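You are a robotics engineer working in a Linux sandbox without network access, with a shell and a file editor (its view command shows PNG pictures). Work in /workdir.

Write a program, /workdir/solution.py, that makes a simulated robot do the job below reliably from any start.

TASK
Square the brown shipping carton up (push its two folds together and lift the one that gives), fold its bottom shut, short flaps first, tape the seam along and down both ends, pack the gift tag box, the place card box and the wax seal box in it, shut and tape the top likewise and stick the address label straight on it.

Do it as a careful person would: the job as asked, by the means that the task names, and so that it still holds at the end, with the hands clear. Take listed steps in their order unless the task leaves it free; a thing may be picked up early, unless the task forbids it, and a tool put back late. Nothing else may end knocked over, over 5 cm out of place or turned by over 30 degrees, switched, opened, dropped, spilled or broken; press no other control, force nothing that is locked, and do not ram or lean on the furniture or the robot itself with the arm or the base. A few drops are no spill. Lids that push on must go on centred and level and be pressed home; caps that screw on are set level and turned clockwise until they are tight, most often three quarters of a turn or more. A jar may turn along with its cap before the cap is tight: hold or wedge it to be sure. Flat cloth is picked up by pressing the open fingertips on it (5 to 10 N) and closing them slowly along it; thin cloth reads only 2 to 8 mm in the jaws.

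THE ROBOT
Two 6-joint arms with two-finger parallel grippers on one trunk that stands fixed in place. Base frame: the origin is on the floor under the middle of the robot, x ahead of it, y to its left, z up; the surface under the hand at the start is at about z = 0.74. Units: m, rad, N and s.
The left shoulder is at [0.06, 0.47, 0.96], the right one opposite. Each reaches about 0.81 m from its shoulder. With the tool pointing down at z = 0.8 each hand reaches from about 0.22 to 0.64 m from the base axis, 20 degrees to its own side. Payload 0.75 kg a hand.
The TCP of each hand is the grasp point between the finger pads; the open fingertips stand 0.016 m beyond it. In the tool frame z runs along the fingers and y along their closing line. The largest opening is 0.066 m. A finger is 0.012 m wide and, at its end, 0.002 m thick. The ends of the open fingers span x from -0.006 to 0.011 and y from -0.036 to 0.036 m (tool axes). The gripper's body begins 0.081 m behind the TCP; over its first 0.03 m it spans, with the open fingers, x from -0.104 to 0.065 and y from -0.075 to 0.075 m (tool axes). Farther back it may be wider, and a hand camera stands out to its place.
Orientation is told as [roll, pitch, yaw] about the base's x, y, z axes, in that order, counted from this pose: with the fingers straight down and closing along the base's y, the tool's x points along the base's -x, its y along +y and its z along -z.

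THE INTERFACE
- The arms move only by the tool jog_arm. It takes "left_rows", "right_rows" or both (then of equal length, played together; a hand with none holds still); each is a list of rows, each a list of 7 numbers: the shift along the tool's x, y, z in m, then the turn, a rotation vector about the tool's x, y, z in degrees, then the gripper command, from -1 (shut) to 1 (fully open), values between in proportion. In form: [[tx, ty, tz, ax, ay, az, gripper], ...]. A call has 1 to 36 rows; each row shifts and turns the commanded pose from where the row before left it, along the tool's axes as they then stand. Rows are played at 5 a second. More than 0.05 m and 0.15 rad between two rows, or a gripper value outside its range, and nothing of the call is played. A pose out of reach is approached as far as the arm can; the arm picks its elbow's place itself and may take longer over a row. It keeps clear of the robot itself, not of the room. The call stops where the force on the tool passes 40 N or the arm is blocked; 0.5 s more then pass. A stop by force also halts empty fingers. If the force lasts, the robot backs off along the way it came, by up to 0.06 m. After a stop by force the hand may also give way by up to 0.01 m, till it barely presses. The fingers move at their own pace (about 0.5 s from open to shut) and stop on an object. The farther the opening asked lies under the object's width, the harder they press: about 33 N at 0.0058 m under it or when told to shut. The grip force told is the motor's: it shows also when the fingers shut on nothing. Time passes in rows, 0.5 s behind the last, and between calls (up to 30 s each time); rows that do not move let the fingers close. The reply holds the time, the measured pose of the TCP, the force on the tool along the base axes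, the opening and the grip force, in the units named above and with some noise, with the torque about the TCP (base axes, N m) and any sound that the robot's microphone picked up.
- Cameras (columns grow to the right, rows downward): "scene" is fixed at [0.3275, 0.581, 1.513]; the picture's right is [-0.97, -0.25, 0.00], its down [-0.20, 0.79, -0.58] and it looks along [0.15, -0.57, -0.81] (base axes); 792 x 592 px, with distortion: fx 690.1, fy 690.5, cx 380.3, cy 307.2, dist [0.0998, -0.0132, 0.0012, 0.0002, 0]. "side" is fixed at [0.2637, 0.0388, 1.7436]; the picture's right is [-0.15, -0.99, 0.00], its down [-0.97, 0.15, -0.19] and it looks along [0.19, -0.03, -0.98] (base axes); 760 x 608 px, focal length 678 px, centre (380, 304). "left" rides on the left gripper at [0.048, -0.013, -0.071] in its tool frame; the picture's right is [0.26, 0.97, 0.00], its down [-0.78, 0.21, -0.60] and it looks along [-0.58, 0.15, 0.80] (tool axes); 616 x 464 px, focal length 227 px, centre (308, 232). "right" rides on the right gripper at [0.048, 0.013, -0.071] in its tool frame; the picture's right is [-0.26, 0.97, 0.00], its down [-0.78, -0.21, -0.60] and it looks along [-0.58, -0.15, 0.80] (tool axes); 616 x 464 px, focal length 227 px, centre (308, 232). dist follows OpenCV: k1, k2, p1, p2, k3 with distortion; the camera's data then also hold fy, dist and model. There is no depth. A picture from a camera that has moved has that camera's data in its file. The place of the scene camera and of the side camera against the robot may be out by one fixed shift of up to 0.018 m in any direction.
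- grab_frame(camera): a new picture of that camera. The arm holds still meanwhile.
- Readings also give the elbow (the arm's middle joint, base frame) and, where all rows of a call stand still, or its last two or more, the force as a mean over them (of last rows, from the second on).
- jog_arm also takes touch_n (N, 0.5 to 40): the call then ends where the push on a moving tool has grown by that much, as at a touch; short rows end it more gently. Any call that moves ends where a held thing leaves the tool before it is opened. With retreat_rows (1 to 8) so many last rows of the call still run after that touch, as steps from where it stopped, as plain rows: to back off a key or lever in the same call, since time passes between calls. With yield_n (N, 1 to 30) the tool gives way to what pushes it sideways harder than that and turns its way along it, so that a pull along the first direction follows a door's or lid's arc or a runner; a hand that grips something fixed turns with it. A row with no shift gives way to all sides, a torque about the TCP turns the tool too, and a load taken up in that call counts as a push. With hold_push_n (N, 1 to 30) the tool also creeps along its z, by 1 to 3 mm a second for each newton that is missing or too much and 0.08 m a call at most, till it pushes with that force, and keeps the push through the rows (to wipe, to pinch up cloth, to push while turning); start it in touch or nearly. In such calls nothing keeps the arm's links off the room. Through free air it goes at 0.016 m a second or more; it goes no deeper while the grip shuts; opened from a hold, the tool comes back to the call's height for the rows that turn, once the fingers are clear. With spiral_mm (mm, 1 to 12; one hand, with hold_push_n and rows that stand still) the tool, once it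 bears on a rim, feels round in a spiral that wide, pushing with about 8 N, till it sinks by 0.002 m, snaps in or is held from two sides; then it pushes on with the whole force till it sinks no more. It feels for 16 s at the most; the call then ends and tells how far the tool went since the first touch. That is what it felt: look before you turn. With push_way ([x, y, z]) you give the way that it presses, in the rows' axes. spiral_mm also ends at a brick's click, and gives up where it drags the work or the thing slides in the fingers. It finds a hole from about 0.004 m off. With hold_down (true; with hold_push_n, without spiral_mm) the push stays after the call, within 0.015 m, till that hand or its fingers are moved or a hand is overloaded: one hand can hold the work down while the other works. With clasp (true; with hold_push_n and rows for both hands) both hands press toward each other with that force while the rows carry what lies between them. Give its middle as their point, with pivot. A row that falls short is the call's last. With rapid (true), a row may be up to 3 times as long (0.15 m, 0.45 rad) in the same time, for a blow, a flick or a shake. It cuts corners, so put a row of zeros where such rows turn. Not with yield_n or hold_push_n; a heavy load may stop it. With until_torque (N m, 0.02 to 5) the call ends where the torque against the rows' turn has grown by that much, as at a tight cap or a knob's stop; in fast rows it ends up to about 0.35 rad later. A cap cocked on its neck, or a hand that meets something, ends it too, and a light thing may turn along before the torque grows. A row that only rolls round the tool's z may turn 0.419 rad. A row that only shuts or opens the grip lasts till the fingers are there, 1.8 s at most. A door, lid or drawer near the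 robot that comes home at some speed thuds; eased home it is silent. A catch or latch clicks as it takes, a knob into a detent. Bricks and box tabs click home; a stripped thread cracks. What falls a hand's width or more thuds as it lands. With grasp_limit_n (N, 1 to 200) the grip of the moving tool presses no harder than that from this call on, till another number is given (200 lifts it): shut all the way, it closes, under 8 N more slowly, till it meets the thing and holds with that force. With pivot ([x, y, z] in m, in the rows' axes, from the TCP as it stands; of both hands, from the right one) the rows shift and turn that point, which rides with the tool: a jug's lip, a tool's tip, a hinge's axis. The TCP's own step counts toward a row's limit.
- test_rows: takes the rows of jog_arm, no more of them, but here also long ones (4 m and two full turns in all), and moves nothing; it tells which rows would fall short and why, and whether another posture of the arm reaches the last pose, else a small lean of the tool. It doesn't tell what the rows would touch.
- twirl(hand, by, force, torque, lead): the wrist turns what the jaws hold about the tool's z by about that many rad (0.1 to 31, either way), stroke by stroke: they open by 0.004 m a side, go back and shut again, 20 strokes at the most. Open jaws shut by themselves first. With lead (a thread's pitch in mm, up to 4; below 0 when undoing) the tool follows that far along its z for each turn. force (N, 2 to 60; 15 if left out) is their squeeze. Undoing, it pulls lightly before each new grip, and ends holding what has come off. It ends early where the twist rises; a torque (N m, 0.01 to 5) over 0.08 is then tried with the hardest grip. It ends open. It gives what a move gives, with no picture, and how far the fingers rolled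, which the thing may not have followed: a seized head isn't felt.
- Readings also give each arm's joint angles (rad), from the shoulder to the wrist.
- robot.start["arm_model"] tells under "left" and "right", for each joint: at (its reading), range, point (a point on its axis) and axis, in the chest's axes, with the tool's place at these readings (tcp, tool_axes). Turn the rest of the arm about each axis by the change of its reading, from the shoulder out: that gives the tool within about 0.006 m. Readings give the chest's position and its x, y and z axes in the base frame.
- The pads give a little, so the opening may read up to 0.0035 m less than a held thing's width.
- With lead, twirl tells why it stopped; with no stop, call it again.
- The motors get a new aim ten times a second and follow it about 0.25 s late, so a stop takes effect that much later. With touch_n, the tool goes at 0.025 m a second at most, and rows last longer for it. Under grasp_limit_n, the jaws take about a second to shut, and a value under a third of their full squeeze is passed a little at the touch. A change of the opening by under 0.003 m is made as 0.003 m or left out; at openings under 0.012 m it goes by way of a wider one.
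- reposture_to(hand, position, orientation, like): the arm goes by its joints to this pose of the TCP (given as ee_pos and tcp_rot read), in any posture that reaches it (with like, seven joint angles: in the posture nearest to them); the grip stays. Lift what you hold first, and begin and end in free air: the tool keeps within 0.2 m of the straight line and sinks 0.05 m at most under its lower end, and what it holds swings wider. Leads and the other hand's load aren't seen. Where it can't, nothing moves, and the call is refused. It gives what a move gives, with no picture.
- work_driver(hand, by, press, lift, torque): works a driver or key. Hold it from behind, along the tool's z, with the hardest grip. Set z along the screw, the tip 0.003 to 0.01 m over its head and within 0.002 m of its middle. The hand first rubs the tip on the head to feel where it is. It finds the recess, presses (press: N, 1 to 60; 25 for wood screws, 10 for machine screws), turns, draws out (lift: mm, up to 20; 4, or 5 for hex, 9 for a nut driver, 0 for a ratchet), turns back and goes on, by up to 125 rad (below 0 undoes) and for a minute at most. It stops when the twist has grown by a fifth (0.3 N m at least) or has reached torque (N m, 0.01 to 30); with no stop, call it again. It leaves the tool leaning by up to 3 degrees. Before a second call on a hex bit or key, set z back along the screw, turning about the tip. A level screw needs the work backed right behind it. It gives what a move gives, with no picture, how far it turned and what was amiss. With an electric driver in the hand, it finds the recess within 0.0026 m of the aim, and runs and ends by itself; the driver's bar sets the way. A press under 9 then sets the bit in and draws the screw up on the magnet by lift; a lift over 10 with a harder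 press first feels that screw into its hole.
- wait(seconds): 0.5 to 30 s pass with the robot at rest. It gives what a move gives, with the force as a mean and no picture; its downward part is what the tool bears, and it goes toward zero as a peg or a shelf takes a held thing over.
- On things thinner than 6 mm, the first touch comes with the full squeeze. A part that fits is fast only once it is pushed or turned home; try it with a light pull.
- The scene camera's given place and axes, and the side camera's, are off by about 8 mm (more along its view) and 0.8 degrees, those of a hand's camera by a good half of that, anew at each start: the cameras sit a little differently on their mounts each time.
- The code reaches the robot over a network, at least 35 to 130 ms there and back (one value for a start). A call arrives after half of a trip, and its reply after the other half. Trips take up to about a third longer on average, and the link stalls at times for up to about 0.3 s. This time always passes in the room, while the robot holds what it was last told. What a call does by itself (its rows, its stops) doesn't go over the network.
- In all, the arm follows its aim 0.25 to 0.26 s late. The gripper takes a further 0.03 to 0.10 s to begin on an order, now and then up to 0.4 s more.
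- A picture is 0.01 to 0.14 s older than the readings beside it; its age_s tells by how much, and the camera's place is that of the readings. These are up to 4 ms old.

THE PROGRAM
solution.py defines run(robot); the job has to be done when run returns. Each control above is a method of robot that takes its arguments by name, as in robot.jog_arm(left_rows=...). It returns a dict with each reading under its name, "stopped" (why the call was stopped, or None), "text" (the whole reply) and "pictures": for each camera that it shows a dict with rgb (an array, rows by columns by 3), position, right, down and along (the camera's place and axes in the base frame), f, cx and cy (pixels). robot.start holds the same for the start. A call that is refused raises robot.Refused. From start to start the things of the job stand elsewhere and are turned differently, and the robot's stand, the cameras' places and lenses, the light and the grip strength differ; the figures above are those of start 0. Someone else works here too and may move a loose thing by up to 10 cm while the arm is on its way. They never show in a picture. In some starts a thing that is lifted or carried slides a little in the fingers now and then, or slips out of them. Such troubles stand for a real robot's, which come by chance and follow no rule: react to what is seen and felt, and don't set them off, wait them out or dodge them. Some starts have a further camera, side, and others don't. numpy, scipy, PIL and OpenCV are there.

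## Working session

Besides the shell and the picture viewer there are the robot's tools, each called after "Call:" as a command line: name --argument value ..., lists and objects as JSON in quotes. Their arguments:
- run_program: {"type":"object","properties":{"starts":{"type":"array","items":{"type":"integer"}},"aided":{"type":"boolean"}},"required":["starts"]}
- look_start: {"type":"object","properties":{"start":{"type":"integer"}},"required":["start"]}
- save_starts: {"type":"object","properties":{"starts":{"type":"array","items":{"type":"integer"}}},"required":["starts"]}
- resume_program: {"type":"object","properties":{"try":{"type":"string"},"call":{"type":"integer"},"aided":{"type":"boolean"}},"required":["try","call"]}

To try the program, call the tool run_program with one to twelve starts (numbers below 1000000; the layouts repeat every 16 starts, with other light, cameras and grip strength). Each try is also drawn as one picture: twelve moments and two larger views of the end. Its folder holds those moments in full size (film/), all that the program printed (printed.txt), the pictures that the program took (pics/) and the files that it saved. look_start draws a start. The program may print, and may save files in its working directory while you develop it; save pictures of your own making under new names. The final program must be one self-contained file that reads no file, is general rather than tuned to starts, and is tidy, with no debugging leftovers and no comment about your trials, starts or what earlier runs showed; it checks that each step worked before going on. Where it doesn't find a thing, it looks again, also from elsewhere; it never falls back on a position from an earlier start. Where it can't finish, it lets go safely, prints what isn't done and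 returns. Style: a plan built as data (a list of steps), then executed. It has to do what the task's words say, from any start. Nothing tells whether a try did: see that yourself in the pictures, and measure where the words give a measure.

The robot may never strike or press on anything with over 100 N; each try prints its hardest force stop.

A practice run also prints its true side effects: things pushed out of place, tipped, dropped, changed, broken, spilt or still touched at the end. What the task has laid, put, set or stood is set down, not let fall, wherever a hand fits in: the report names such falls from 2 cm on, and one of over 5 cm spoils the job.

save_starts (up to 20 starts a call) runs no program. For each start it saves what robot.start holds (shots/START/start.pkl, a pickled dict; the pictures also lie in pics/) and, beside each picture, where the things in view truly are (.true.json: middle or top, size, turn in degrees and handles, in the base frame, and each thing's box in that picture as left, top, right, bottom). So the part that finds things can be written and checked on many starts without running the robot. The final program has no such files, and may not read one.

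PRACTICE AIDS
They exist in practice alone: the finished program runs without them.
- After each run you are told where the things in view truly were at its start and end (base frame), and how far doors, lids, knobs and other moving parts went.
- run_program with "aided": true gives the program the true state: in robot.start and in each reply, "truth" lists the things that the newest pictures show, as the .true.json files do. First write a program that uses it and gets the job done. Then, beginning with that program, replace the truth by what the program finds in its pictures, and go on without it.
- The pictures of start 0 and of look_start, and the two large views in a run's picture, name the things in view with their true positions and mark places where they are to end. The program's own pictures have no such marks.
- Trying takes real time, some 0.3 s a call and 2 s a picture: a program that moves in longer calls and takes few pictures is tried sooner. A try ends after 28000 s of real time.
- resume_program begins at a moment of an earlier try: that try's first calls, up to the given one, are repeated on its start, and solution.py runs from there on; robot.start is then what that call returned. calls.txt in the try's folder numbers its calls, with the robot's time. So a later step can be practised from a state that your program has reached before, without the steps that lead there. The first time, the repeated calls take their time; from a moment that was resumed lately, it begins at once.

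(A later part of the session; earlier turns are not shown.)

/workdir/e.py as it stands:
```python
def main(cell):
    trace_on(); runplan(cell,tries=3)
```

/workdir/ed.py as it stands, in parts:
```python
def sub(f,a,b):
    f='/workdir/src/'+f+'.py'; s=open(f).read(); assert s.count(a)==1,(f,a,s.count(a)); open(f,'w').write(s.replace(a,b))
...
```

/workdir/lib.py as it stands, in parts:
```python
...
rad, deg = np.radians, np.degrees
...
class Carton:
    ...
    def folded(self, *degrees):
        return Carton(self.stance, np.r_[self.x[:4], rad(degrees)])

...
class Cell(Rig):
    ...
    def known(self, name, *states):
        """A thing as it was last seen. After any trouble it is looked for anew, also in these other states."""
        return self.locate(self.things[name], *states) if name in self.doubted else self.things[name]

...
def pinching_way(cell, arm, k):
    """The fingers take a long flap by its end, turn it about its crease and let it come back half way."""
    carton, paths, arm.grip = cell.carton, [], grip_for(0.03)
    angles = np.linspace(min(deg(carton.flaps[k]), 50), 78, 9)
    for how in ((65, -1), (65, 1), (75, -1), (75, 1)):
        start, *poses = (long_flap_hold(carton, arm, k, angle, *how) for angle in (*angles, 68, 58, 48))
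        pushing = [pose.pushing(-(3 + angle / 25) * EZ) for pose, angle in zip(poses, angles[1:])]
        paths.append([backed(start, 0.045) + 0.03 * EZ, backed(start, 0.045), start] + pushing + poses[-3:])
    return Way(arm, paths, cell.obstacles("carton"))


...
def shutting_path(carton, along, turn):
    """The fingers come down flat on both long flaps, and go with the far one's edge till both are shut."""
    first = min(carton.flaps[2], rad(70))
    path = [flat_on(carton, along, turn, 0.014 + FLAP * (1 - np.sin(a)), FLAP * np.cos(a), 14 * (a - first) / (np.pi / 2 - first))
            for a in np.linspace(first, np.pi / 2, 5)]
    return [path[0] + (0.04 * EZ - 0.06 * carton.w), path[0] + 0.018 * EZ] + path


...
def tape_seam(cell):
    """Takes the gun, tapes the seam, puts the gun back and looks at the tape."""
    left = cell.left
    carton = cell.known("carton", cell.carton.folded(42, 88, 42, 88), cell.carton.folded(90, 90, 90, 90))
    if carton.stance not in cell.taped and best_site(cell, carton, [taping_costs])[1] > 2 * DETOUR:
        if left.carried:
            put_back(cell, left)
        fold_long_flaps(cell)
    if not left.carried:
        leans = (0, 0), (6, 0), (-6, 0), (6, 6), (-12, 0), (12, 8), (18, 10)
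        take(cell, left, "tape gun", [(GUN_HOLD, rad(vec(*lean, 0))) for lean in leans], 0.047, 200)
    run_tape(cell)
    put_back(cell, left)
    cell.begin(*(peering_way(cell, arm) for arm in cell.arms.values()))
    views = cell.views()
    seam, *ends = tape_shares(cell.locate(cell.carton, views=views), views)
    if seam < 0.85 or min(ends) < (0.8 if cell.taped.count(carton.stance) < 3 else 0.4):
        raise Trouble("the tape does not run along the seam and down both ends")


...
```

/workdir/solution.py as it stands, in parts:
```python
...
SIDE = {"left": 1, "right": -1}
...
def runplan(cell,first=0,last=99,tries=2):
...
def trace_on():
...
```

```bash
cd /workdir; cat src/f_cell.py; cat ed.py; cat dr.sh
```

```text
# ---------------------------------------------------------------- getting about

FAINT, SEEN, SURE = 0.25, 0.42, 0.68                    # shares of an outline that hint at a thing, show it, and leave no doubt


def slant(toward, degrees):
    """The direction that leans so far from straight down."""
    return np.asarray(toward) * np.sin(rad(degrees)) - EZ * np.cos(rad(degrees))


def outward(arm, point):
    """The level direction from an arm's shoulder to a point."""
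    return unit((point - shoulder(arm.hand)) * (1, 1, 0))


def pressing(point, normal, R, finger=0.0):
    """The pose in which the shut fingertips, or the one so far along y, just touch a face at that point."""
    return tips_at(point + normal * (np.abs(normal @ R)[:2] @ (0.005, 0.0015 if finger else 0.003)) - finger * R[:, 1], R)


def backed(pose, by):
    """The pose drawn back along the fingers."""
    return pose + -by * pose.R[:, 2]


def eased(path):
    """The poses without their pushes."""
    return [pose.pushing(np.zeros(3)) for pose in path]


def joint_route(start, end, first, last):
    """A route of the joints on which the arm is raised so far at first and at last. Rows can't take the wrist through its
    straight pose, so the middle leg is a hop over that, or else has no length."""
    a, b = start - first * np.eye(6)[1], end - last * np.eye(6)[1]
    crossing = a[4] * b[4] < 0
    middle, hop = a + (a[4] / (a[4] - b[4]) if crossing else 0.5) * (b - a), 0.15 * crossing * np.sign(a[4]) * np.eye(6)[4]
    return [start, a, middle + hop, middle - hop, b, end]


GUN_HOLD = tips_at(vec(-0.072, -0.0276, -0.0155), aim(slant(EX, 42), -EX))


def straightened(hold):
    """The hold on the gun with its handle flat between the pads, as it comes to lie once its weight is off them."""
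    return Pose(hold.p * (1, 0, 1) + GUN_HOLD.p * EY, rot(rotvec(hold.R @ GUN_HOLD.R.T) * EY) @ GUN_HOLD.R)


class Way:
    """Of several paths of poses for an arm, the one that it follows with the most ease, and its posture at the start."""

    def __init__(self, arm, paths, obstacles=(), enough=0.3, postures=2):
        self.arm, self.path, self.q, self.ease, self.choice = arm, None, None, -np.inf, None
        for k, path in enumerate(paths):
            for q in arm.postures(path[0], arm.aim)[:postures]:
                track = arm.trace(path, q)
                if track is None:
                    continue
                ease = min(enough, *arm.ease(np.array(track))) - 0.003 * np.abs(q - arm.aim).sum() - 0.04 * k / len(paths)
                if obstacles and ease > self.ease:
                    ease += 20 * min(0, *(clearance(arm_blocks(arm, q), obstacles) - 0.008 for q in track))
                if ease > self.ease:
                    self.path, self.q, self.ease, self.choice = path, q, ease, k


class Cell(Rig):
    """The rig, and what is known of the things on the table."""

    def __init__(self, robot):
        super().__init__(robot)
        self.things, self.homes, self.doubted, self.taped = {}, {}, set(), []

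    @property
    def carton(self):
        return self.things["carton"]

    @property
    def edge(self):
        """Where the table begins, a little before the mat."""
        return self.mat[0] - 0.235

    @property
    def table(self):
        return [span((self.edge - 0.02, 1), (-1, 1), (0.5, TABLE))]

    def obstacles(self, *but):
        """The blocks of the robot's body, the leaflet behind the mat and the things that lie about, but for those named."""
        x, y, _ = self.mat
        but += (self.left.carried, self.right.carried)
        blocks = placed(Pose((self.left.error[6:9] + self.right.error[6:9]) / 2), BODY) + [span((x + 0.245, x + 0.5), (y - 0.25, y + 0.25), (0.7, 1.0))]
        return blocks + [block for name, thing in self.things.items() if name not in but for block in thing.blocks()]

    def travel(self, goals):
        """Goes through free air to joint readings ({arm: q}), with the arms raised on the way as far as is needed."""
        fixed = self.obstacles() + self.table

        def room(qs):
            left, right = (arm_blocks(arm, qs.get(arm, arm.aim)) for arm in (self.left, self.right))
            moving = (left if self.left in goals else []) + (right if self.right in goals else [])
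            return min(clearance(moving, fixed), clearance(left, right))

        def least_room(routes):
            return min(room({arm: route[k] + (route[k + 1] - route[k]) * t for arm, route in routes.items()})
                       for k, count in enumerate((3, 6, 1, 6, 3)) for t in (np.arange(count) + 0.5) / count)

        need, tried = min(0.03, room({}), room(goals)) - 0.003, []
        for raised in ((0, 0), (0, 0.2), (0.2, 0), (0.2, 0.2), (0.2, 0.45), (0.45, 0.2), (0.45, 0.45), (0.7, 0.7)):
            routes = {arm: joint_route(arm.aim, q, *raised) for arm, q in goals.items()}
            tried.append((least_room(routes), routes))
            if tried[-1][0] >= need:
                break
        least, routes = max(tried, key=lambda t: t[0])
        if least < min(0, need) - 0.01:
            raise Trouble("there is no clear way for the arms")
        hopping = [arm for arm, route in routes.items() if route[2][4] != route[3][4]]
        if hopping:
            self.swing({arm: route[1:3] for arm, route in routes.items()})
        for arm in hopping:
            self.sync(arm, routes[arm][3])
        self.swing({arm: route[4:] if hopping else [route[1], route[2], route[4], route[5]] for arm, route in routes.items()})

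    def begin(self, *ways):
        """Takes the arms to the start of their ways and on to the second pose, where they settle."""
        if any(way.path is None for way in ways):
            raise Trouble("the work is out of reach")
        self.travel({way.arm: way.q for way in ways})
        self.move({way.arm: way.path[1] for way in ways})
        self.settle(*(way.arm for way in ways))

    def approach(self, name, *ways):
        """Begins the ways to a thing, looks at it once more, and shifts them to where it is now."""
        known = self.things[name]
        self.begin(*ways)
        thing, support = self.spot(self.views(), [known])
        distance, turn = known.level.gap(thing.level)
        if support >= SEEN:
            self.things[name] = thing
        if support < SEEN or distance > 0.015 or turn > 0.15:
            self.move({way.arm: way.path[0] for way in ways})
            raise Trouble(f"the {name} is not where it was")
        for way in ways:
            way.path = [(thing.level @ known.level.inv() @ pose).pushing(pose.push) for pose in way.path]

    def watch(self, middle, spread=0.0, back=0.25):
        """Takes the hands, clear over everything, to where their cameras see a place, or one to either side of it."""
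        goals = {}
        for arm in self.arms.values():
            place, foot = middle + arm.side * spread * EY, shoulder(arm.hand) * (1, 1, 0)
            toward = outward(arm, place)
            out = (place - foot) @ toward - back
            height = TABLE + (0.39 if arm.carried else 0.31)
            pose = tips_at(foot + np.clip(out, 0.24, 0.42) * toward + height * EZ, aim(slant(toward, 24), -toward))
            goals[arm] = arm.postures(pose, vec(0, 0, 0, 0, 1.3, 0))[0] if out < 0.55 else parked(arm)
        self.travel(goals)
        for arm in goals:
            if arm.adrift:
                self.sync(arm, arm.aim)

    def views(self, *names):
        """New pictures, of all cameras if none is named, in which the arms are marked."""
        solids = corners([(pose, half + 0.003) for arm in self.arms.values() for pose, half in arm_blocks(arm, arm.q)])
        views = [self.look(name) for name in names or (*self.fixed, *SIDE)]
        for view in views:
            view.hide(solids)
        return views

    def screened(self, views, thing):
        """The views with the things marked that stand between their cameras and this one."""
        others = [other for name, other in self.things.items() if name not in (thing.name, "board", self.left.carried, self.right.carried)]
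        return [view.behind([solid for other in others if norm(other.x[:2] - view.pose.p[:2]) < norm(thing.x[:2] - view.pose.p[:2])
                             for solid in corners(other.blocks())]) for view in views]

    def spot(self, views, guesses, within=0.13):
        """The best fit of a thing in any of the guessed states, where it was or within that distance, and its support.
        Between states whose outlines fit alike, the colours inside them decide."""
        if guesses[0].name in self.things:
            views = self.screened(views, guesses[0])
        fits = [guess.fitted(views, WIDE) for guess in guesses]
        best = max(fits, key=lambda fit: fit[1] + 12 * coverage(views, is_carton, corners(fit[0].blocks()))) if fits[1:] else fits[0]
        if best[1] < SURE:
            x, y = guesses[0].x[:2]
            places = table_grid(np.arange(max(x - within, self.edge), min(x + within, self.mat[0] + 0.3), 0.02),
                                np.arange(max(y - within, -0.72), min(y + within, 0.72), 0.02), TABLE).reshape(-1, 3)
            best = max(best, find(views, guesses, places), key=lambda fit: fit[1])
        return best

    def locate(self, *guesses, views=None):
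        """Finds a thing in one of the guessed states, looking from several places if need be."""
        name, place, best = guesses[0].name, guesses[0].level.p, (None, 0)
        for lookout in [None] * bool(views) + [(place,), (self.mat, 0.0, 0.45), (self.mat, 0.3), (place, 0.0, 0.12)]:
            if lookout:
                self.watch(*lookout)
                views = self.views()
            best = max(best, self.spot(views, guesses, 1.0), key=lambda fit: fit[1])
            if best[1] >= SEEN + 0.1:
                break
        if best[1] < SEEN:
            raise Trouble(f"the {name} is not to be seen")
        self.things[name] = best[0]
        self.doubted.discard(name)
        return best[0]

    def known(self, name, *states):
        """A thing as it was last seen. After any trouble it is looked for anew, also in these other states."""
        return self.locate(self.things[name], *states) if name in self.doubted else self.things[name]

    def pinch(self, *arms):
        for arm in arms:
            arm.grip, arm.pinching = -1.0, True
        self.stay(arms, 3)

    def release(self, arms, opening):
        for arm in arms:
            arm.grip, arm.pinching = grip_for(opening), False
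            self.carry(arm, None)
        self.stay(arms, 3, grasp_limit_n=200)

    def carry(self, arm, name, hold=Pose()):
        """Notes that an arm holds a thing, or nothing; hold is the pose of the TCP in the thing's frame."""
        kind = KINDS.get(name, NOTHING)
        arm.carried, arm.hold, arm.held = name, hold, placed(hold.inv(), kind.blocks)
        arm.load, arm.point = (kind.mass, hold.inv().p), hold.inv()(ROLLER) if kind is GUN else TIP

    def show_gun(self):
        """Holds the gun up between the arms, with its side toward the right hand's camera."""
        ahead, side = unit(vec(1, -1, -0.5)), heading(rad(-135))
        gun = Pose((0.44, 0.12, TABLE + 0.375), np.column_stack([ahead, np.cross(side, ahead), side]))
        toward = slant(heading(rad(70)), 65)
        eye = tips_at(gun.p - 0.15 * toward, aim(toward, -EZ))
        self.travel({arm: arm.postures(pose, arm.aim)[0] for arm, pose in ((self.left, gun @ self.left.hold), (self.right, eye))})

    def check_hold(self, arm):
        """Looks how the thing that an arm carries lies in its fingers. The gun may also have pried them apart."""
        name, closing, pried = arm.carried, np.abs(arm.hold.R[:, 1]), arm.carried == "tape gun"
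        if pried:
            self.show_gun()
        arm.held, spread = [], np.r_[0.006 - 0.0045 * closing, 0.012 + 0.07 * closing + 0.1 * pried * EZ]
        views, thing, support = self.views(*self.fixed, "right"), Thing(name, arm.pose @ arm.hold.inv()), FAINT
        for turn in (0, 0.25, -0.25):
            guess = Thing(name, arm.pose @ Pose(R=rot(turn * EY)) @ arm.hold.inv())
            thing, support = max((thing, support), guess.fitted(views, WIDE, spread, arm.hold.p), key=lambda fit: fit[1])
            if support >= SEEN:
                break
        hold = thing.pose.inv() @ arm.pose
        self.carry(arm, name, straightened(hold) if pried else hold)
        if abs(arm.opening - KINDS[name].width) > 0.008:
            raise Trouble(f"the {name} is not in the fingers as it should be")

    def recover(self):
        """After trouble: lets the carton go, notes what has been lost, and draws the hands back from the work."""
        self.doubted = set(self.things)
        for arm in self.arms.values():
            if arm.pinching or (arm.carried and arm.opening < KINDS[arm.carried].width - 0.01):
                self.release([arm], 0.03)
            self.carry(arm, arm.carried, arm.hold)
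            arm.push = np.zeros(3)
        for arm in sorted(self.arms.values(), key=lambda arm: not arm.carried):
            if self.things and clearance(arm_blocks(arm, arm.q), self.obstacles() + self.table) < 0.02:
                self.withdraw(arm)

    def withdraw(self, arm):
        """Draws a hand back along its fingers and up; where it can't go that way, the shoulder raises it."""
        back = backed(arm.pose, 0.04) + 0.005 * EZ
        for goal in (back, back + (0.07 * EZ - 0.02 * outward(arm, back.p))):
            for speed in (0.08, 0.04, 0.02):
                with suppress(Trouble):
                    self.move({arm: goal}, speed)
                    break
            else:
                self.glide({arm: [(arm.aim - 0.12 * np.eye(6)[1], np.zeros(3))]}, 0.05)


def survey(cell):
    """Finds all the things. The board lies under the boxes, turned as they are."""
    views = cell.views(*cell.fixed)
    cell.watch(cell.mat, 0.25)
    views += cell.views(*SIDE)
    for name in ("tape gun", "label feeder", *BOXES):
        cell.locate(Thing(name).at(np.r_[cell.mat[:2], 0]), views=views)
    cell.locate(Carton("lying", np.r_[cell.mat[:2], -SQUARE, rad(2)]), views=views)
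    boxes = np.array([cell.things[name].x for name in BOXES])
    cell.things["board"] = Thing("board").at(np.r_[boxes[:, :2].mean(0), np.angle(np.exp(4j * boxes[:, 2]).sum()) / 4])
def sub(f,a,b):
    f='/workdir/src/'+f+'.py'; s=open(f).read(); assert s.count(a)==1,(f,a,s.count(a)); open(f,'w').write(s.replace(a,b))
def between(f,a,b,new):
    f='/workdir/src/'+f+'.py'; s=open(f).read(); i=s.index(a); j=s.index(b,i) if b else len(s); open(f,'w').write(s[:i]+new+s[j:])
(OMP_NUM_THREADS=1 python3 dry.py 0 1 2 3 4 5 6 7 > v/dry_a.txt 2>&1 &  OMP_NUM_THREADS=1 python3 dry.py 8 9 10 11 12 13 14 15 > v/dry_b.txt 2>&1; wait)
cat v/dry_a.txt v/dry_b.txt | python3 -c "
import sys,re
for l in sys.stdin:
    l=re.sub(r'\+P0:[.\d]+| -askew=\S+ \S+|H\(.*?\)q3=\d+','',l)
    print(l.split()[0],' | '.join(p.strip()[:130] for p in l.split('|') if 'tape_seam' in p or 'FAIL' in p or 'Error' in p or '=' in p and 'cpu' not in p))
" | cut -c1-330
```

```bash
cd /workdir; cat src/c_rig.py
```

```text
# ---------------------------------------------------------------- moving the arms

LAG = rad(vec(0.1, 0.8, 0.48, 0.25, 0.27, 0.2))         # how far friction keeps each joint behind its command
DROOP = rad(vec(0, 0.21, 0.3, 1.6, 1.6, 1.6))           # how far each joint sinks for 1 N m of the arm's own weight
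GIVE = rad(vec(0.76, 0.18, 0.16, 0.85, 0.16, 3.0))      # how far each joint gives to 1 N m from outside
STRETCHED = vec(-9, -9, CRANK + 0.1, -9, -9, -9)
ERROR_SPREAD = np.r_[rad(vec(0.8, 0.5, 0.5, 3, 2, 3)), 0.012, 0.012, 0.002, [0.0035] * 3, [rad(0.5)] * 3]


def read_pose(reply, hand):
    return Pose(reply[hand + "_ee_pos"], Rotation.from_euler("xyz", reply[hand + "_tcp_rot"]).as_matrix() @ DOWN)


def grip_for(opening):
    return float(np.clip((opening - 0.002) / 0.032 - 1, -1, 1))


def tips_at(point, R):
    """The pose of the TCP that puts the middle of the fingertips at a point."""
    return Pose(point - R @ TIP, R)


class Arm:
    """One arm: how its true pose differs from its readings, and what to command to reach a true pose."""

    def __init__(self, hand, start):
        self.hand, self.side = hand, SIDE[hand]
        self.error = np.zeros(15)                       # joint offsets, shift of the base, shift and turn of the camera
        self.sightings = []
        self.command = read_pose(start, hand)
        self.mount = self.command.inv() @ camera_pose(start["pictures"][hand])
        self.read(start)
        self.aim = self.q.copy()                        # the joint readings that the last row was meant to give
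        self.trend, self.bias, self.adrift = np.zeros(6), np.zeros(6), False
        self.grip, self.push, self.point = 1.0, np.zeros(3), TIP
        self.carried, self.hold, self.pinching = None, Pose(), False
        self.grasp = self.lifted = None                 # the hold and the pose with which the thing left the table
        self.held, self.load = [], (0.0, np.zeros(3))   # the blocks of what it carries; their mass and its place

    def read(self, reply):
        rough = np.delete(reply[self.hand + "_joint angles"], 2)
        self.q = inverse(self.hand, read_pose(reply, self.hand), rough)[0]
        self.opening = reply[self.hand + "_finger_gap"]
        self.force = vec(*reply[self.hand + "_wrist_force"])

    def true(self, q, error=None):
        error = self.error if error is None else error
        return forward(self.hand, q + error[:6]) + error[6:9]

    def eye(self, error=None):
        error = self.error if error is None else error
        return Pose(self.mount.p + error[9:12], rot(error[12:]) @ self.mount.R)

    @property
    def pose(self):
        return self.true(self.q)

    @property
    def goal(self):
        return self.true(self.aim).pushing(self.push)

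    @property
    def miss(self):
        return self.pose(self.point) - self.goal(self.point)

    def postures(self, pose, near, margin=0.06):
        """The joint readings that give a true pose, the nearest to `near` first."""
        found = [q - self.error[:6] for q in inverse(self.hand, pose + -self.error[6:9], near + self.error[:6])]
        return [q for q in found if (q > Q_LOW + margin).all() and (q < Q_HIGH - margin).all() and q[2] > CRANK + 0.15]

    def trace(self, path, q):
        """The joint readings along a path of true poses from q on, or None where the arm can't follow it."""
        track = [q]
        for pose in path:
            found = self.postures(pose, track[-1])
            if not found or np.abs(found[0] - track[-1]).max() > 1.5:
                return None
            track.append(found[0])
        return track[1:]

    def bend(self, path, point, slacks):
        """Smooth joint readings, clear of the joints' ends and of a straight wrist, that keep a point of the hand on a path
        of poses and let the hand's axes give way where they must; slacks are the matrices of how far they may turn.
        Returns them and the worst turn, as a multiple of the slack."""
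        count, weights, best = len(path), np.linalg.inv(slacks), (None, np.inf)
        smooth = np.kron(np.diff(np.eye(count), axis=0), np.eye(6)) / 0.35
        for q in inverse(self.hand, path[count // 2], self.aim):
            track, low, high = np.tile(q, (count, 1)), np.maximum(Q_LOW + 0.11, STRETCHED + 0.5), Q_HIGH - 0.2
            (low if q[4] > 0 else high)[4] = 0.2 * np.sign(q[4])
            for _ in range(30):
                outside = np.clip(track, low, high) - track
                normal = smooth.T @ smooth + np.diag(1e3 * (outside != 0).ravel() + 1.0)
                pull, misses = 1e3 * outside.ravel() - smooth.T @ smooth @ track.ravel(), []
                for k, (pose, weight) in enumerate(zip(path, weights)):
                    points, axes, tcp = chain(self.hand, track[k] + self.error[:6])
                    rates = np.vstack([np.cross(axes, tcp(point) - points).T / 0.001, weight @ axes.T])
                    misses.append(np.r_[(pose(point) - tcp(point) - self.error[6:9]) / 0.001, weight @ rotvec(pose.R @ tcp.R.T)])
                    normal[6 * k:6 * k + 6, 6 * k:6 * k + 6] += rates.T @ rates
                    pull[6 * k:6 * k + 6] += rates.T @ misses[-1]
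                step = np.linalg.solve(normal, pull).reshape(count, 6)
                track = track + step / np.maximum(1, np.abs(step).max(1, keepdims=True) / 0.25)
                if np.abs(step).max() < 0.004:
                    break
            best = min(best, (track, np.abs(misses).max()), key=lambda b: b[1])
        return best

    def ease(self, q):
        """How far, in rad, the arm is from its joints' ends, from full stretch and from a straight wrist."""
        ends = np.minimum(q - Q_LOW, Q_HIGH - q).min(-1)
        return np.min([ends, 0.6 * (q[..., 2] - CRANK - 0.1), np.abs(q[..., 4]), np.abs(q[..., 4] + self.error[4])], 0)

    def sag(self, q):
        """How far the joints give under the arm's own weight, the load and the push that is asked for."""
        points, axes, tcp = chain(self.hand, q)

        def torque(at, force, joints=6):
            return (np.cross(at - points, force) * axes).sum(1) * (np.arange(6) < joints)

        weight = -9.81 * EZ
        own = torque(points[2], 0.7 * weight, 2) + torque(points[3], 0.5 * weight, 3) + torque(tcp((-0.015, 0, -0.12)), 0.3 * weight)
        return DROOP * own + GIVE * (torque(tcp(self.load[1]), self.load[0] * weight) - torque(tcp(self.point), self.push)) + self.bias

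    def ask(self, q):
        """What to command for the joints to come to rest at q."""
        self.trend = np.clip(self.trend + (q - self.aim) / rad(0.12), -1, 1)
        return np.clip(q - self.sag(q) + LAG * self.trend, np.maximum(Q_LOW + 0.01, STRETCHED), Q_HIGH - 0.01)

    def row(self, q, push):
        self.push = push
        command = forward(self.hand, self.ask(q))
        step = self.command.inv() @ command
        shift, turn = step.p, rotvec(step.R)
        shift, turn = shift * min(1, 0.0495 / (norm(shift) + 1e-12)), turn * min(1, 0.149 / (norm(turn) + 1e-12))
        self.command, self.aim = self.command @ Pose(shift, rot(turn)), q
        return [float(x) for x in (*shift, *deg(turn), self.grip)]

    def calibrate(self, q, pose, information):
        """Takes in one sighting of the camera's true pose at the joint readings q."""
        floor = np.diag([0.0005 ** 2] * 3 + [0.002 ** 2] * 3)
        weight = np.linalg.cholesky(np.linalg.inv(np.linalg.inv(information) + floor)).T
        self.sightings.append((q, pose, weight))

        def misses(x):
            out = []
            for q, seen, weight in self.sightings:
                eye = self.true(q, x * ERROR_SPREAD) @ self.eye(x * ERROR_SPREAD)
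                out.append(weight @ np.r_[seen.p - eye.p, rotvec(seen.R @ eye.R.T)])
            return np.concatenate(out)

        fit = least_squares(lambda x: np.r_[misses(x), x], self.error / ERROR_SPREAD, loss="soft_l1", f_scale=2.0)
        self.error = fit.x * ERROR_SPREAD
        return np.abs(misses(fit.x)).max()


class Rig:
    """Both arms and all cameras, in the frame in which the mat lies where it was first seen."""

    def __init__(self, robot):
        self.robot, self.reply = robot, robot.start
        self.arms = {hand: Arm(hand, robot.start) for hand in SIDE}
        self.left, self.right = self.arms["left"], self.arms["right"]
        self.fixed = {name: camera_pose(p) for name, p in robot.start["pictures"].items() if name not in SIDE}
        self.white = {name: vec(5.45, 0, 0.02) for name in robot.start["pictures"]}
        self.mat = None

    def call(self, control, **arguments):
        self.reply = getattr(self.robot, control)(**arguments)
        for arm in self.arms.values():
            arm.read(self.reply)
        return self.reply

    def look(self, name):
        picture = self.robot.grab_frame(camera=name)["pictures"][name]
        if name in self.fixed:
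            return View(name, picture, self.fixed[name], self.white[name])
        arm = self.arms[name]
        q = inverse(name, camera_pose(picture) @ arm.mount.inv(), arm.q)[0]
        view = View(name, picture, arm.true(q) @ arm.eye(), self.white[name])
        view.q = q
        return view

    def play(self, tracks, **options):
        """Plays tracks ({arm: [(q, push), ...]}) together, a row for each entry."""
        count = max(len(track) for track in tracks.values())
        for first in range(0, count, 36):
            rows = {arm.hand + "_rows": [arm.row(*track[min(k, len(track) - 1)]) for k in range(first, min(count, first + 36))]
                    for arm, track in tracks.items()}
            reply = self.call("jog_arm", **rows, **options)
            if reply["stopped"] or "out of reach" in reply["text"]:
                for arm in tracks:
                    arm.aim, arm.push, arm.adrift = arm.q.copy(), np.zeros(3), True
                    arm.command = forward(arm.hand, arm.q if reply["stopped"] else arm.ask(arm.q))
                raise Trouble("a move was cut short: " + (reply["stopped"] or "out of reach"))

    def glide(self, tracks, speed=np.inf, **options):
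        """Plays tracks together, with more rows between their entries where one would be too long or too fast."""
        fine = {arm: [] for arm in tracks}
        for k in range(max(len(track) for track in tracks.values())):
            ends = {arm: (fine[arm][-1] if k else (arm.aim, arm.push), track[min(k, len(track) - 1)]) for arm, track in tracks.items()}
            marks = np.linspace(0, 1, 2 + int(max(np.abs(b[0] - a[0]).max() for a, b in ends.values()) / 0.1))
            rows = np.r_[0, np.cumsum(np.max([rows_needed(arm, a, b, marks, speed) for arm, (a, b) in ends.items()], 0) + 1e-6)]
            for t in np.interp(np.linspace(0, rows[-1], int(rows[-1] - 1e-3) + 2)[1:], rows, marks):
                for arm, (a, b) in ends.items():
                    fine[arm].append((a[0] + (b[0] - a[0]) * t, a[1] + (b[1] - a[1]) * t))
        self.play(fine, **options)

    def move(self, goals, speed=0.2, **options):
        """Straight lines through one or more true poses ({arm: pose or [pose, ...]}), the hands keeping pace."""
        goals = {arm: [arm.goal] + (goal if isinstance(goal, list) else [goal]) for arm, goal in goals.items()}
        paths = {arm: [] for arm in goals}
        for k in range(1, max(len(goal) for goal in goals.values())):
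            ends = {arm: (goal[min(k - 1, len(goal) - 1)], goal[min(k, len(goal) - 1)]) for arm, goal in goals.items()}
            parts = max(1, *(int(np.ceil(max(d, a / 4) * 5 / speed - 1e-6)) for d, a in (p.gap(q) for p, q in ends.values())))
            for arm, (a, b) in ends.items():
                paths[arm] += [a.toward(b, (j + 1) / parts) for j in range(parts)]
        tracks = {arm: arm.trace(path, arm.aim) for arm, path in paths.items()}
        if None in tracks.values():
            raise Trouble("a hand can't follow its path")
        self.glide({arm: list(zip(tracks[arm], (pose.push for pose in paths[arm]))) for arm in paths}, **options)

    def swing(self, routes):
        """Goes by the joints through free air ({arm: [q, ...]})."""
        self.glide({arm: [(q, np.zeros(3)) for q in route] for arm, route in routes.items()})

    def sync(self, arm, q):
        """Goes by the joints to q, and leaves the commanded pose known exactly."""
        arm.push = np.zeros(3)
        command = forward(arm.hand, arm.ask(q))
        try:
            self.call("reposture_to", hand=arm.hand, position=command.p.tolist(), like=np.insert(q, 2, 0).tolist(),
                      orientation=Rotation.from_matrix(command.R @ DOWN).as_euler("xyz").tolist())
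            arm.command, arm.aim, arm.adrift = command, q, False
        except self.robot.Refused:
            self.swing({arm: [q]})

    def stay(self, arms, rows=1, **options):
        self.play({arm: [(arm.aim, arm.push)] * rows for arm in arms}, **options)

    def settle(self, *arms):
        """In free air: learns by how much the joints have missed their aim, and makes up for it."""
        for arm in arms:
            miss = arm.q - arm.aim
            arm.bias += miss * np.where(miss * arm.trend < 0, 1.0, 0.7)
            arm.trend = np.where(np.abs(miss) > rad(0.15), -np.sign(miss), arm.trend)
        self.stay(arms)

    def grip(self, arm, opening, rows=3, **options):
        arm.grip = grip_for(opening)
        self.stay([arm], rows, **options)


def rows_needed(arm, a, b, marks, speed):
    """How many rows a straight move of the joints takes from mark to mark. Near full stretch the joints' friction reads
    as a great force, so the arm has to rise and fold slowly there."""
    qs, rows = a[0] + (b[0] - a[0]) * marks[:, None], []
    poses, step = [forward(arm.hand, q) for q in qs], qs[1] - qs[0]
    for q, here, there in zip(qs, poses, poses[1:]):
        distance, turn = here.gap(there)
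        pace = max(norm(there(arm.point) - here(arm.point)), turn / 4) * 5 / speed
        folding = max(step[2], -2 * step[1]) / (0.01 * np.exp(max(0, q[2] + step[2] / 2 - 0.76) / 0.14))
        rows.append(max(distance / 0.044, turn / 0.135, pace, folding, np.abs(step).max() / 0.25, norm(b[1] - a[1]) * marks[1] / 5))
    return rows


# ---------------------------------------------------------------- calibration

# camera's place from the mat's middle (y to the hand's own side), height over the table, and the wrist's roll
SIGHTINGS = [(-0.13, 0.22, 0.36, 0.6), (-0.04, 0.14, 0.27, 2.3), (-0.17, 0.05, 0.27, 1.2), (-0.2, 0.15, 0.24, -0.8),
             (-0.02, 0.25, 0.30, -1.9), (-0.12, 0.1, 0.33, -0.2), (-0.1, 0.2, 0.3, 1.7)]


def parked(arm):
    return vec(0.25, -0.45, 1.75, 0, 1.75, 0.25)


def gaze(arm, eye, target, roll):
    """Joint readings that put the hand's camera at `eye`, looking at `target`, with the wrist rolled about so."""
    poses = [Pose(eye, aim(target - eye, heading(a))) @ arm.eye().inv() for a in np.arange(0, 2 * np.pi, 0.2)]
    found = [q for pose in poses for q in arm.postures(pose, arm.aim, 0.15) if q[2] > 0.55 and q[4] > 0.25 and abs(q[3]) < 1.4]
    return min(found, key=lambda q: abs(q[5] - roll), default=None)


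def calibrate(rig):
    for arm in rig.arms.values():
        rig.sync(arm, parked(arm))
    views = [rig.look(name) for name in rig.fixed]
    rig.mat = find_mat(views)
    if rig.mat is None:
        raise Trouble("the mat is not to be seen")
    for view in views:
        if align_to_mat(view, rig.mat, 0.012, 0.015, (25, 12, 6, 3, 2)) is not None:
            rig.fixed[view.name] = view.pose
        rig.white[view.name] = table_white(view, rig.mat)
    for arm in rig.arms.values():
        for x, y, z, roll in SIGHTINGS:
            q = gaze(arm, rig.mat + vec(x, y * arm.side, z), rig.mat + vec(-0.02, 0.03 * arm.side, 0), roll)
            if q is None:
                continue
            rig.sync(arm, q)
            view = rig.look(arm.hand)
            information = align_to_mat(view, rig.mat, 0.02, 0.06, (45, 25, 12, 6, 3, 2))
            if information is not None and view.grid_marks > 50:
                rig.white[arm.hand] = table_white(view, rig.mat)
                worst = arm.calibrate(view.q, view.pose, information)
                if len(arm.sightings) >= 5 and worst < 4:
                    break
        rig.sync(arm, parked(arm))
        if len(arm.sightings) < 3:
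            raise Trouble(f"the {arm.hand} hand's camera can't be set against the mat")
```

```bash
cd /workdir; cat > t_ed.py <<'EOF'
from ed import *
sub('l_tape','''    carton = cell.known("carton", cell.carton.folded(42, 88, 42, 88), cell.carton.folded(90, 90, 90, 90))
''','''    shut = [cell.carton.folded(90, 90, 90, 90)] * (cell.carton.stance in cell.taped)
    carton = cell.known("carton", cell.carton.folded(42, 88, 42, 88), *shut)
''')
sub('l_tape','first = min(carton.flaps[2], rad(70))','first = min(carton.flaps[2], rad(45))')
sub('k_fold','for how in ((65, -1), (65, 1), (75, -1), (75, 1)):','for how in product((65, 75, 85), (-1, 1)):')
EOF
python3 t_ed.py; ./mk e.py; time bash dr.sh; cat src/z_dev.py | head -120
```

```text
#0 7:tape_seam(0.38,0.05,-75)+d0.53a23k1.3 r21 | 15:tape_seam(0.44,0.05,-70)+d0.56a22k0.8 r13
#1 7:tape_seam(0.47,0.07,-70)+d0.57a25k1.6 r14+P2:0.28 | 12:pack q3r=41[ approach:1758] | 13:fold_short(0.46,0.08,-95)+slide q3r=41[ approach:1406] | 15:tape_seam(0.47,0.05,-70)+d0.58a24k1.3 r16
#2 7:tape_seam(0.43,0.08,-70)+d0.53a23k1.4 r17 | 15:tape_seam(0.44,0.05,-70)+d0.56a22k0.9 r14
#3 7:tape_seam(0.38,0.05,-75)+d0.53a23k1.3 r21 | 15:tape_seam(0.44,0.05,-70)+d0.56a22k0.8 r13
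#4 7:tape_seam(0.39,0.04,-75)+d0.55a23k1.2 r25 | 15:tape_seam(0.42,0.04,-70)+d0.56a20k1.0 r12
#5 7:tape_seam(0.38,0.04,-75)+d0.54a22k1.1 r25 | 15:tape_seam(0.44,0.05,-70)+d0.56a22k0.9 r14
#6 7:tape_seam(0.37,0.04,-75)+d0.53a21k0.9 r25 | 15:tape_seam(0.43,-0.02,-80)+d0.61a27k1.9 r16 lim=6[ move:2042] | 17:stick_labe arms=-1[l8/r8 move:2173]
#7 7:tape_seam(0.39,0.04,-75)+d0.54a22k1.2 r25 | 15:tape_seam(0.43,0.05,-70)+d0.56a22k0.9 r15
#8 7:tape_seam(0.37,0.01,-80)+d0.55a24k1.4 r16 | 14:fold_long_(0.43,-0.02,-80)+slide obst=3[l8/label move:1376] | 15:tape_seam(0.43,-0.02,-80)+d0.61a27k1.9 r16 lim=6[ move:2042] | 17:stick_labe arms=-1[l8/r8 move:2173]
#9 7:tape_seam(0.39,0.04,-75)+d0.54a22k1.2 r25 | 15:tape_seam(0.42,-0.02,-80)+d0.60a26k1.8 r15 lim=6[ move:2042] | 17:stick_labe arms=-1[l8/r8 move:2173]
#10 7:tape_seam(0.39,0.04,-75)+d0.54a22k1.2 r25 | 15:tape_seam(0.43,0.02,-75)+d0.58a25k1.1 r17 | 17:stick_labe arms=-7[l8/r8 move:2173]
#11 7:tape_seam(0.43,0.07,-70)+d0.54a22k1.1 r17 | 15:tape_seam(0.43,0.04,-70)+d0.57a20k1.1 r11
#12 7:tape_seam(0.39,0.04,-75)+d0.54a22k1.2 r25 | 15:tape_seam(0.44,0.05,-70)+d0.57a22k0.9 r14 | 17:stick_labe arms=-1[l8/r8 move:2173]
#13 7:tape_seam(0.39,0.04,-75)+d0.54a22k1.2 r25 | 15:tape_seam(0.42,0.04,-70)+d0.56a20k1.0 r12
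#14 7:tape_seam(0.39,0.04,-75)+d0.54a22k1.1 r25 | 15:tape_seam(0.41,0.05,-60)+d0.55a10k1.4 r17+P2:0.28
#15 7:tape_seam(0.38,0.05,-75)+d0.53a23k1.3 r21 | 15:tape_seam(0.42,0.04,-65)+d0.56a15k1.5 r17
# ---- dev harness
import os, sys, pickle, time
np.set_printoptions(precision=4, suppress=True, linewidth=200)
LOG=[]; TRUTH={}; NCALL=[0]
def short(n): return n.replace('brown shipping carton','C').replace(' ','_')
class Spy:
    def __init__(s,robot): s._r=robot; s.start=robot.start; s.Refused=robot.Refused; s.rig=None; s.note(robot.start)
    def note(s,rep):
        for t in rep.get('truth',[]): TRUTH[short(t['name'])]=dict(t,call=NCALL[0])
    def __getattr__(s,name):
        def f(**kw):
            rep=getattr(s._r,name)(**kw); NCALL[0]+=1; s.note(rep)
            if rep['stopped']: print(f'[{NCALL[0]}] STOP',rep['stopped'][:110])
            extra=[l for l in rep['text'].split('\n') if not l.startswith(('stops so far','t:','left_','right_','chest','left joints','right joints','stopped','taken'))]
            if extra: print(f'[{NCALL[0]}]   >>',extra)
            LOG.append(dict(n=NCALL[0],name=name,state=state(s.rig) if s.rig else None,kw={k:v for k,v in kw.items() if not k.endswith('_rows')},hands=[k[:-5] for k in kw if k.endswith('_rows')],
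                rep={k:v for k,v in rep.items() if k!='pictures'},
                cams={k:{a:b for a,b in c.items() if a!='rgb'} for k,c in rep.get('pictures',{}).items()},
                arms={h:dict(aim=a.aim.copy(),trend=a.trend.copy(),bias=a.bias.copy(),cmd=(a.command.p,a.command.R),err=a.error.copy(),load=a.load,push=a.push.copy()) for h,a in s.rig.arms.items()} if s.rig else None))
            for k,c in rep.get('pictures',{}).items():
                os.makedirs('im',exist_ok=True); cv2.imwrite(f'im/{NCALL[0]:03d}_{k}.png',np.asarray(c['rgb'])[...,::-1])
            return rep
        return f
def plain(o):
    if isinstance(o,Arm): return {'@':'ArmRef','hand':o.hand}
    if type(o).__name__ in globals() and hasattr(o,'__dict__'): return {'@':type(o).__name__,**{k:plain(v) for k,v in o.__dict__.items()}}
    if isinstance(o,dict): return {k:plain(v) for k,v in o.items()}
    if isinstance(o,(list,tuple)): return type(o)(plain(v) for v in o)
    return o
def unplain(o,rig=None):
    if isinstance(o,dict):
        if o.get('@')=='ArmRef': return rig.arms[o['hand']]
        if '@' in o:
            x=object.__new__(globals()[o['@']]); x.__dict__.update({k:unplain(v,rig) for k,v in o.items() if k!='@'}); return x
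        return {k:unplain(v,rig) for k,v in o.items()}
    if isinstance(o,(list,tuple)): return type(o)(unplain(v,rig) for v in o)
    return o
def state(rig):
    return pickle.loads(pickle.dumps(dict(n=NCALL[0],truth=TRUTH,arms={h:plain(a.__dict__) for h,a in rig.arms.items()},rig=plain({k:v for k,v in rig.__dict__.items() if k not in('robot','reply','arms','left','right')}))))
def checkpoint(rig,name):
    pickle.dump(state(rig),open(f'ck_{name}.pkl','wb')); print(f'== checkpoint {name} call {NCALL[0]} t={rig.reply.get("t")}')
def restore(robot,path):
    if isinstance(path,tuple):
        import glob
        d=glob.glob(f'/workdir/runs/{path[0]:03d}_'+(f'start{path[2]}' if len(path)>2 else '*'))[0]; e=[e for e in pickle.load(open(d+'/log.pkl','rb')) if e['n']==path[1]][0]
        st=e.get('state')
        if st is None:
            st=pickle.load(open(sorted(glob.glob(d+'/ck_*.pkl'))[0],'rb')); st['n']=e['n']
            for h,a in e['arms'].items(): st['arms'][h].update(aim=a['aim'],trend=a['trend'],bias=a['bias'],command=plain(Pose(*a['cmd'])),push=a['push'],load=a['load'])
    else: st=pickle.load(open(path,'rb'))
    rig=object.__new__(Cell); rig.things={}; rig.homes={}; rig.doubted=set(); rig.taped=set(); rig.robot=robot; rig.arms={}; rig.reply=robot.start if robot else {}
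    for h,d in st['arms'].items():
        a=object.__new__(Arm); a.point=TIP; a.held=[]; a.adrift=a.pinching=False; a.carried=a.grasp=a.lifted=None; a.hold=Pose(); a.__dict__.update(unplain(d)); rig.arms[h]=a
    rig.left,rig.right=rig.arms['left'],rig.arms['right']; rig.__dict__.update(unplain(st['rig'],rig)); rig.taped=list(rig.taped); NCALL[0]=st['n']; TRUTH.update(st['truth'])
    if robot and 'left_ee_pos' in robot.start and robot.start.get('t'):
        for a in rig.arms.values(): a.read(robot.start)
    return rig
def say(rig,tag,*arms):
    for a in arms or rig.arms.values():
        p,g=a.pose,a.goal
        print(f"[{NCALL[0]} t={rig.reply['t']}] {tag} {a.hand[0]} tip{np.round(p(TIP),3)} e{np.round((p(TIP)-g(TIP))*1e3,1)} r{np.round(deg(rotvec(p.R@g.R.T)),1)} F{a.force} gap{a.opening}")
def tcarton(tag=''):
    c=TRUTH.get('C_inside'); n=max(v['call'] for v in TRUTH.values())
    print('   ',tag,c['top'],c['yaw'],' '.join(f"{k[2:].replace('_flap','').replace('_bottom','B').replace('_top','T').replace('_wall','W')}={v['now']:.0f}" for k,v in sorted(TRUTH.items()) if 'now' in v and v['call']>=n-1))
def draw(view,blocks,col=(255,0,0),k=1,im=None):
    if im is None: im=cv2.resize(view.rgb[...,::-1],None,fx=k,fy=k,interpolation=cv2.INTER_CUBIC)
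    for pose,half in blocks:
        P=pose(CORNERS*half)
        if view.depth(P).min()<0.005: continue
        uv=np.int32(((view.project(P)+0.5)*k-0.5)*16)
        for i in range(8):
            for j in range(i):
                if np.sum(CORNERS[i]!=CORNERS[j])==1: cv2.line(im,tuple(uv[i]),tuple(uv[j]),col,1,cv2.LINE_AA,4)
    return im
def crop(view,im,centre,size,k=1,out=480):
    uv=(view.project(centre)+0.5)*k; r=size/2*view.f[0]/view.depth(centre)*k
    M=np.array([[out/2/r,0,out/2-uv[0]*out/2/r],[0,out/2/r,out/2-uv[1]*out/2/r]])
    return cv2.warpAffine(im,M,(out,out),flags=cv2.INTER_CUBIC)
def snap(rig,*names):
    return [rig.look(n) for n in names or rig.fixed]
def runplan(cell,first=0,last=99,tries=2):
    for k,(text,step,*args) in enumerate(PLAN):
        if not first<=k<=last: continue
        print(f'--- {k} {text} [call {NCALL[0]} t={cell.reply.get("t")}]'); pickle.dump(state(cell),open(f'ck_{k}.pkl','wb'))
        for n in range(tries):
            try: step(cell,*args); break
            except (Trouble,cell.robot.Refused) as e:
                import traceback; print(f'[{NCALL[0]}] TROUBLE {e} @'+'<'.join(f'{f.name}:{f.lineno}' for f in traceback.extract_tb(sys.exc_info()[2])[:0:-1][:4]))
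                if n==tries-1: return False
                with suppress(Trouble,cell.robot.Refused): cell.recover()
    print(f'--- end [call {NCALL[0]} t={cell.reply.get("t")}]'); pickle.dump(state(cell),open(f'ck_end.pkl','wb'))
    if last>=99: leave(cell)
    return True
def brief(t): return cs(t) if isinstance(t,Carton) else f'{t.name} {np.round(t.pose.p,4)} {deg(t.x[2]):.1f}'
def logged(owner,name,f):
    g=getattr(owner,name) if owner else globals()[name]
    def h(*a,**k):
        r=g(*a,**k); print(f'[{NCALL[0]}]   {name}',f(r,*a)); return r
    setattr(owner,name,h) if owner else globals().__setitem__(name,h)
def trace_on():
    g=Thing.fitted; last=[0]
    def fit(*a,**k): r=g(*a,**k); last[0]=r[1]; (a[0].name=='label') and print(f'[{NCALL[0]}]   label',np.round((a[0].pose.inv()@r[0].pose).p*1e3),round(deg(a[0].pose.gap(r[0].pose)[1]),1),round(r[1],2)); return r
    Thing.fitted=fit
    logged(Cell,'spot',lambda r,c,v,g,*a: f'{brief(r[0])} s={r[1]:.2f} d={np.round((r[0].x[:2]-g[0].x[:2])*1e3)}')
    logged(Cell,'check_hold',lambda r,c,a: f'{np.round(a.hold.p,4)} {np.round(deg(rotvec(a.hold.R@(GUN_HOLD if a.carried=="tape gun" else box_hold(a.carried)).R.T)),1)} gap {a.opening} s={last[0]:.2f}')
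    logged(None,'best_site',lambda r,*a: f'{np.round(r[0].x[:2],3)} {deg(r[0].x[2]):.0f} gain {r[1]:.1f}')
    logged(None,'tape_shares',lambda r,*a: f'{np.round(r,2)} tails {tails(*a)}'); logged(None,"seen_inside",lambda r,*a: r)
    logged(None,'gun_legs',lambda r,*a: f'askew {r[1]:.1f}')
def run(robot):
    sys.stdout=open('out.txt','w',buffering=1)
    spy=Spy(robot)
    rig=restore(spy,RESUME) if RESUME else Cell(spy)
    spy.rig=rig
    try: main(rig)
    except Exception as e:
        import traceback; traceback.print_exc(file=sys.stdout)
    finally: pickle.dump(LOG,open('log.pkl','wb'))
RESUME=None
def ortho(view,origin,a,b,ra,rb,k=3000,grid=0.01):
    A=np.arange(ra[0],ra[1],1/k); B=np.arange(rb[1],rb[0],-1/k)
real	2m27.384s
user	4m40.019s
sys	0m10.652s
```

```bash
cd /workdir; cp -r src bak/src_093; cat e_ns.py; cat > e_mix.py <<'EOF'
def main(cell):
    if int(abs(cell.robot.start['left_wrist_force'][0])*10+0.5)%3==0: cell.fixed.pop('side',None); print('NO SIDE')
    trace_on(); runplan(cell,tries=3)
EOF
./mk e_mix.py; tail -5 solution.py
```

```text
def main(cell):
    cell.fixed.pop('side',None)
    trace_on(); runplan(cell,tries=3)
            return dict(pictures={camera:dict(L[n]['cams'][camera],rgb=cv2.imread(f'{d}/im/{n:03d}_{camera}.png')[...,::-1].copy())})
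    cell.robot=R(); return cell
def main(cell):
    if int(abs(cell.robot.start['left_wrist_force'][0])*10+0.5)%3==0: cell.fixed.pop('side',None); print('NO SIDE')
    trace_on(); runplan(cell,tries=3)
```

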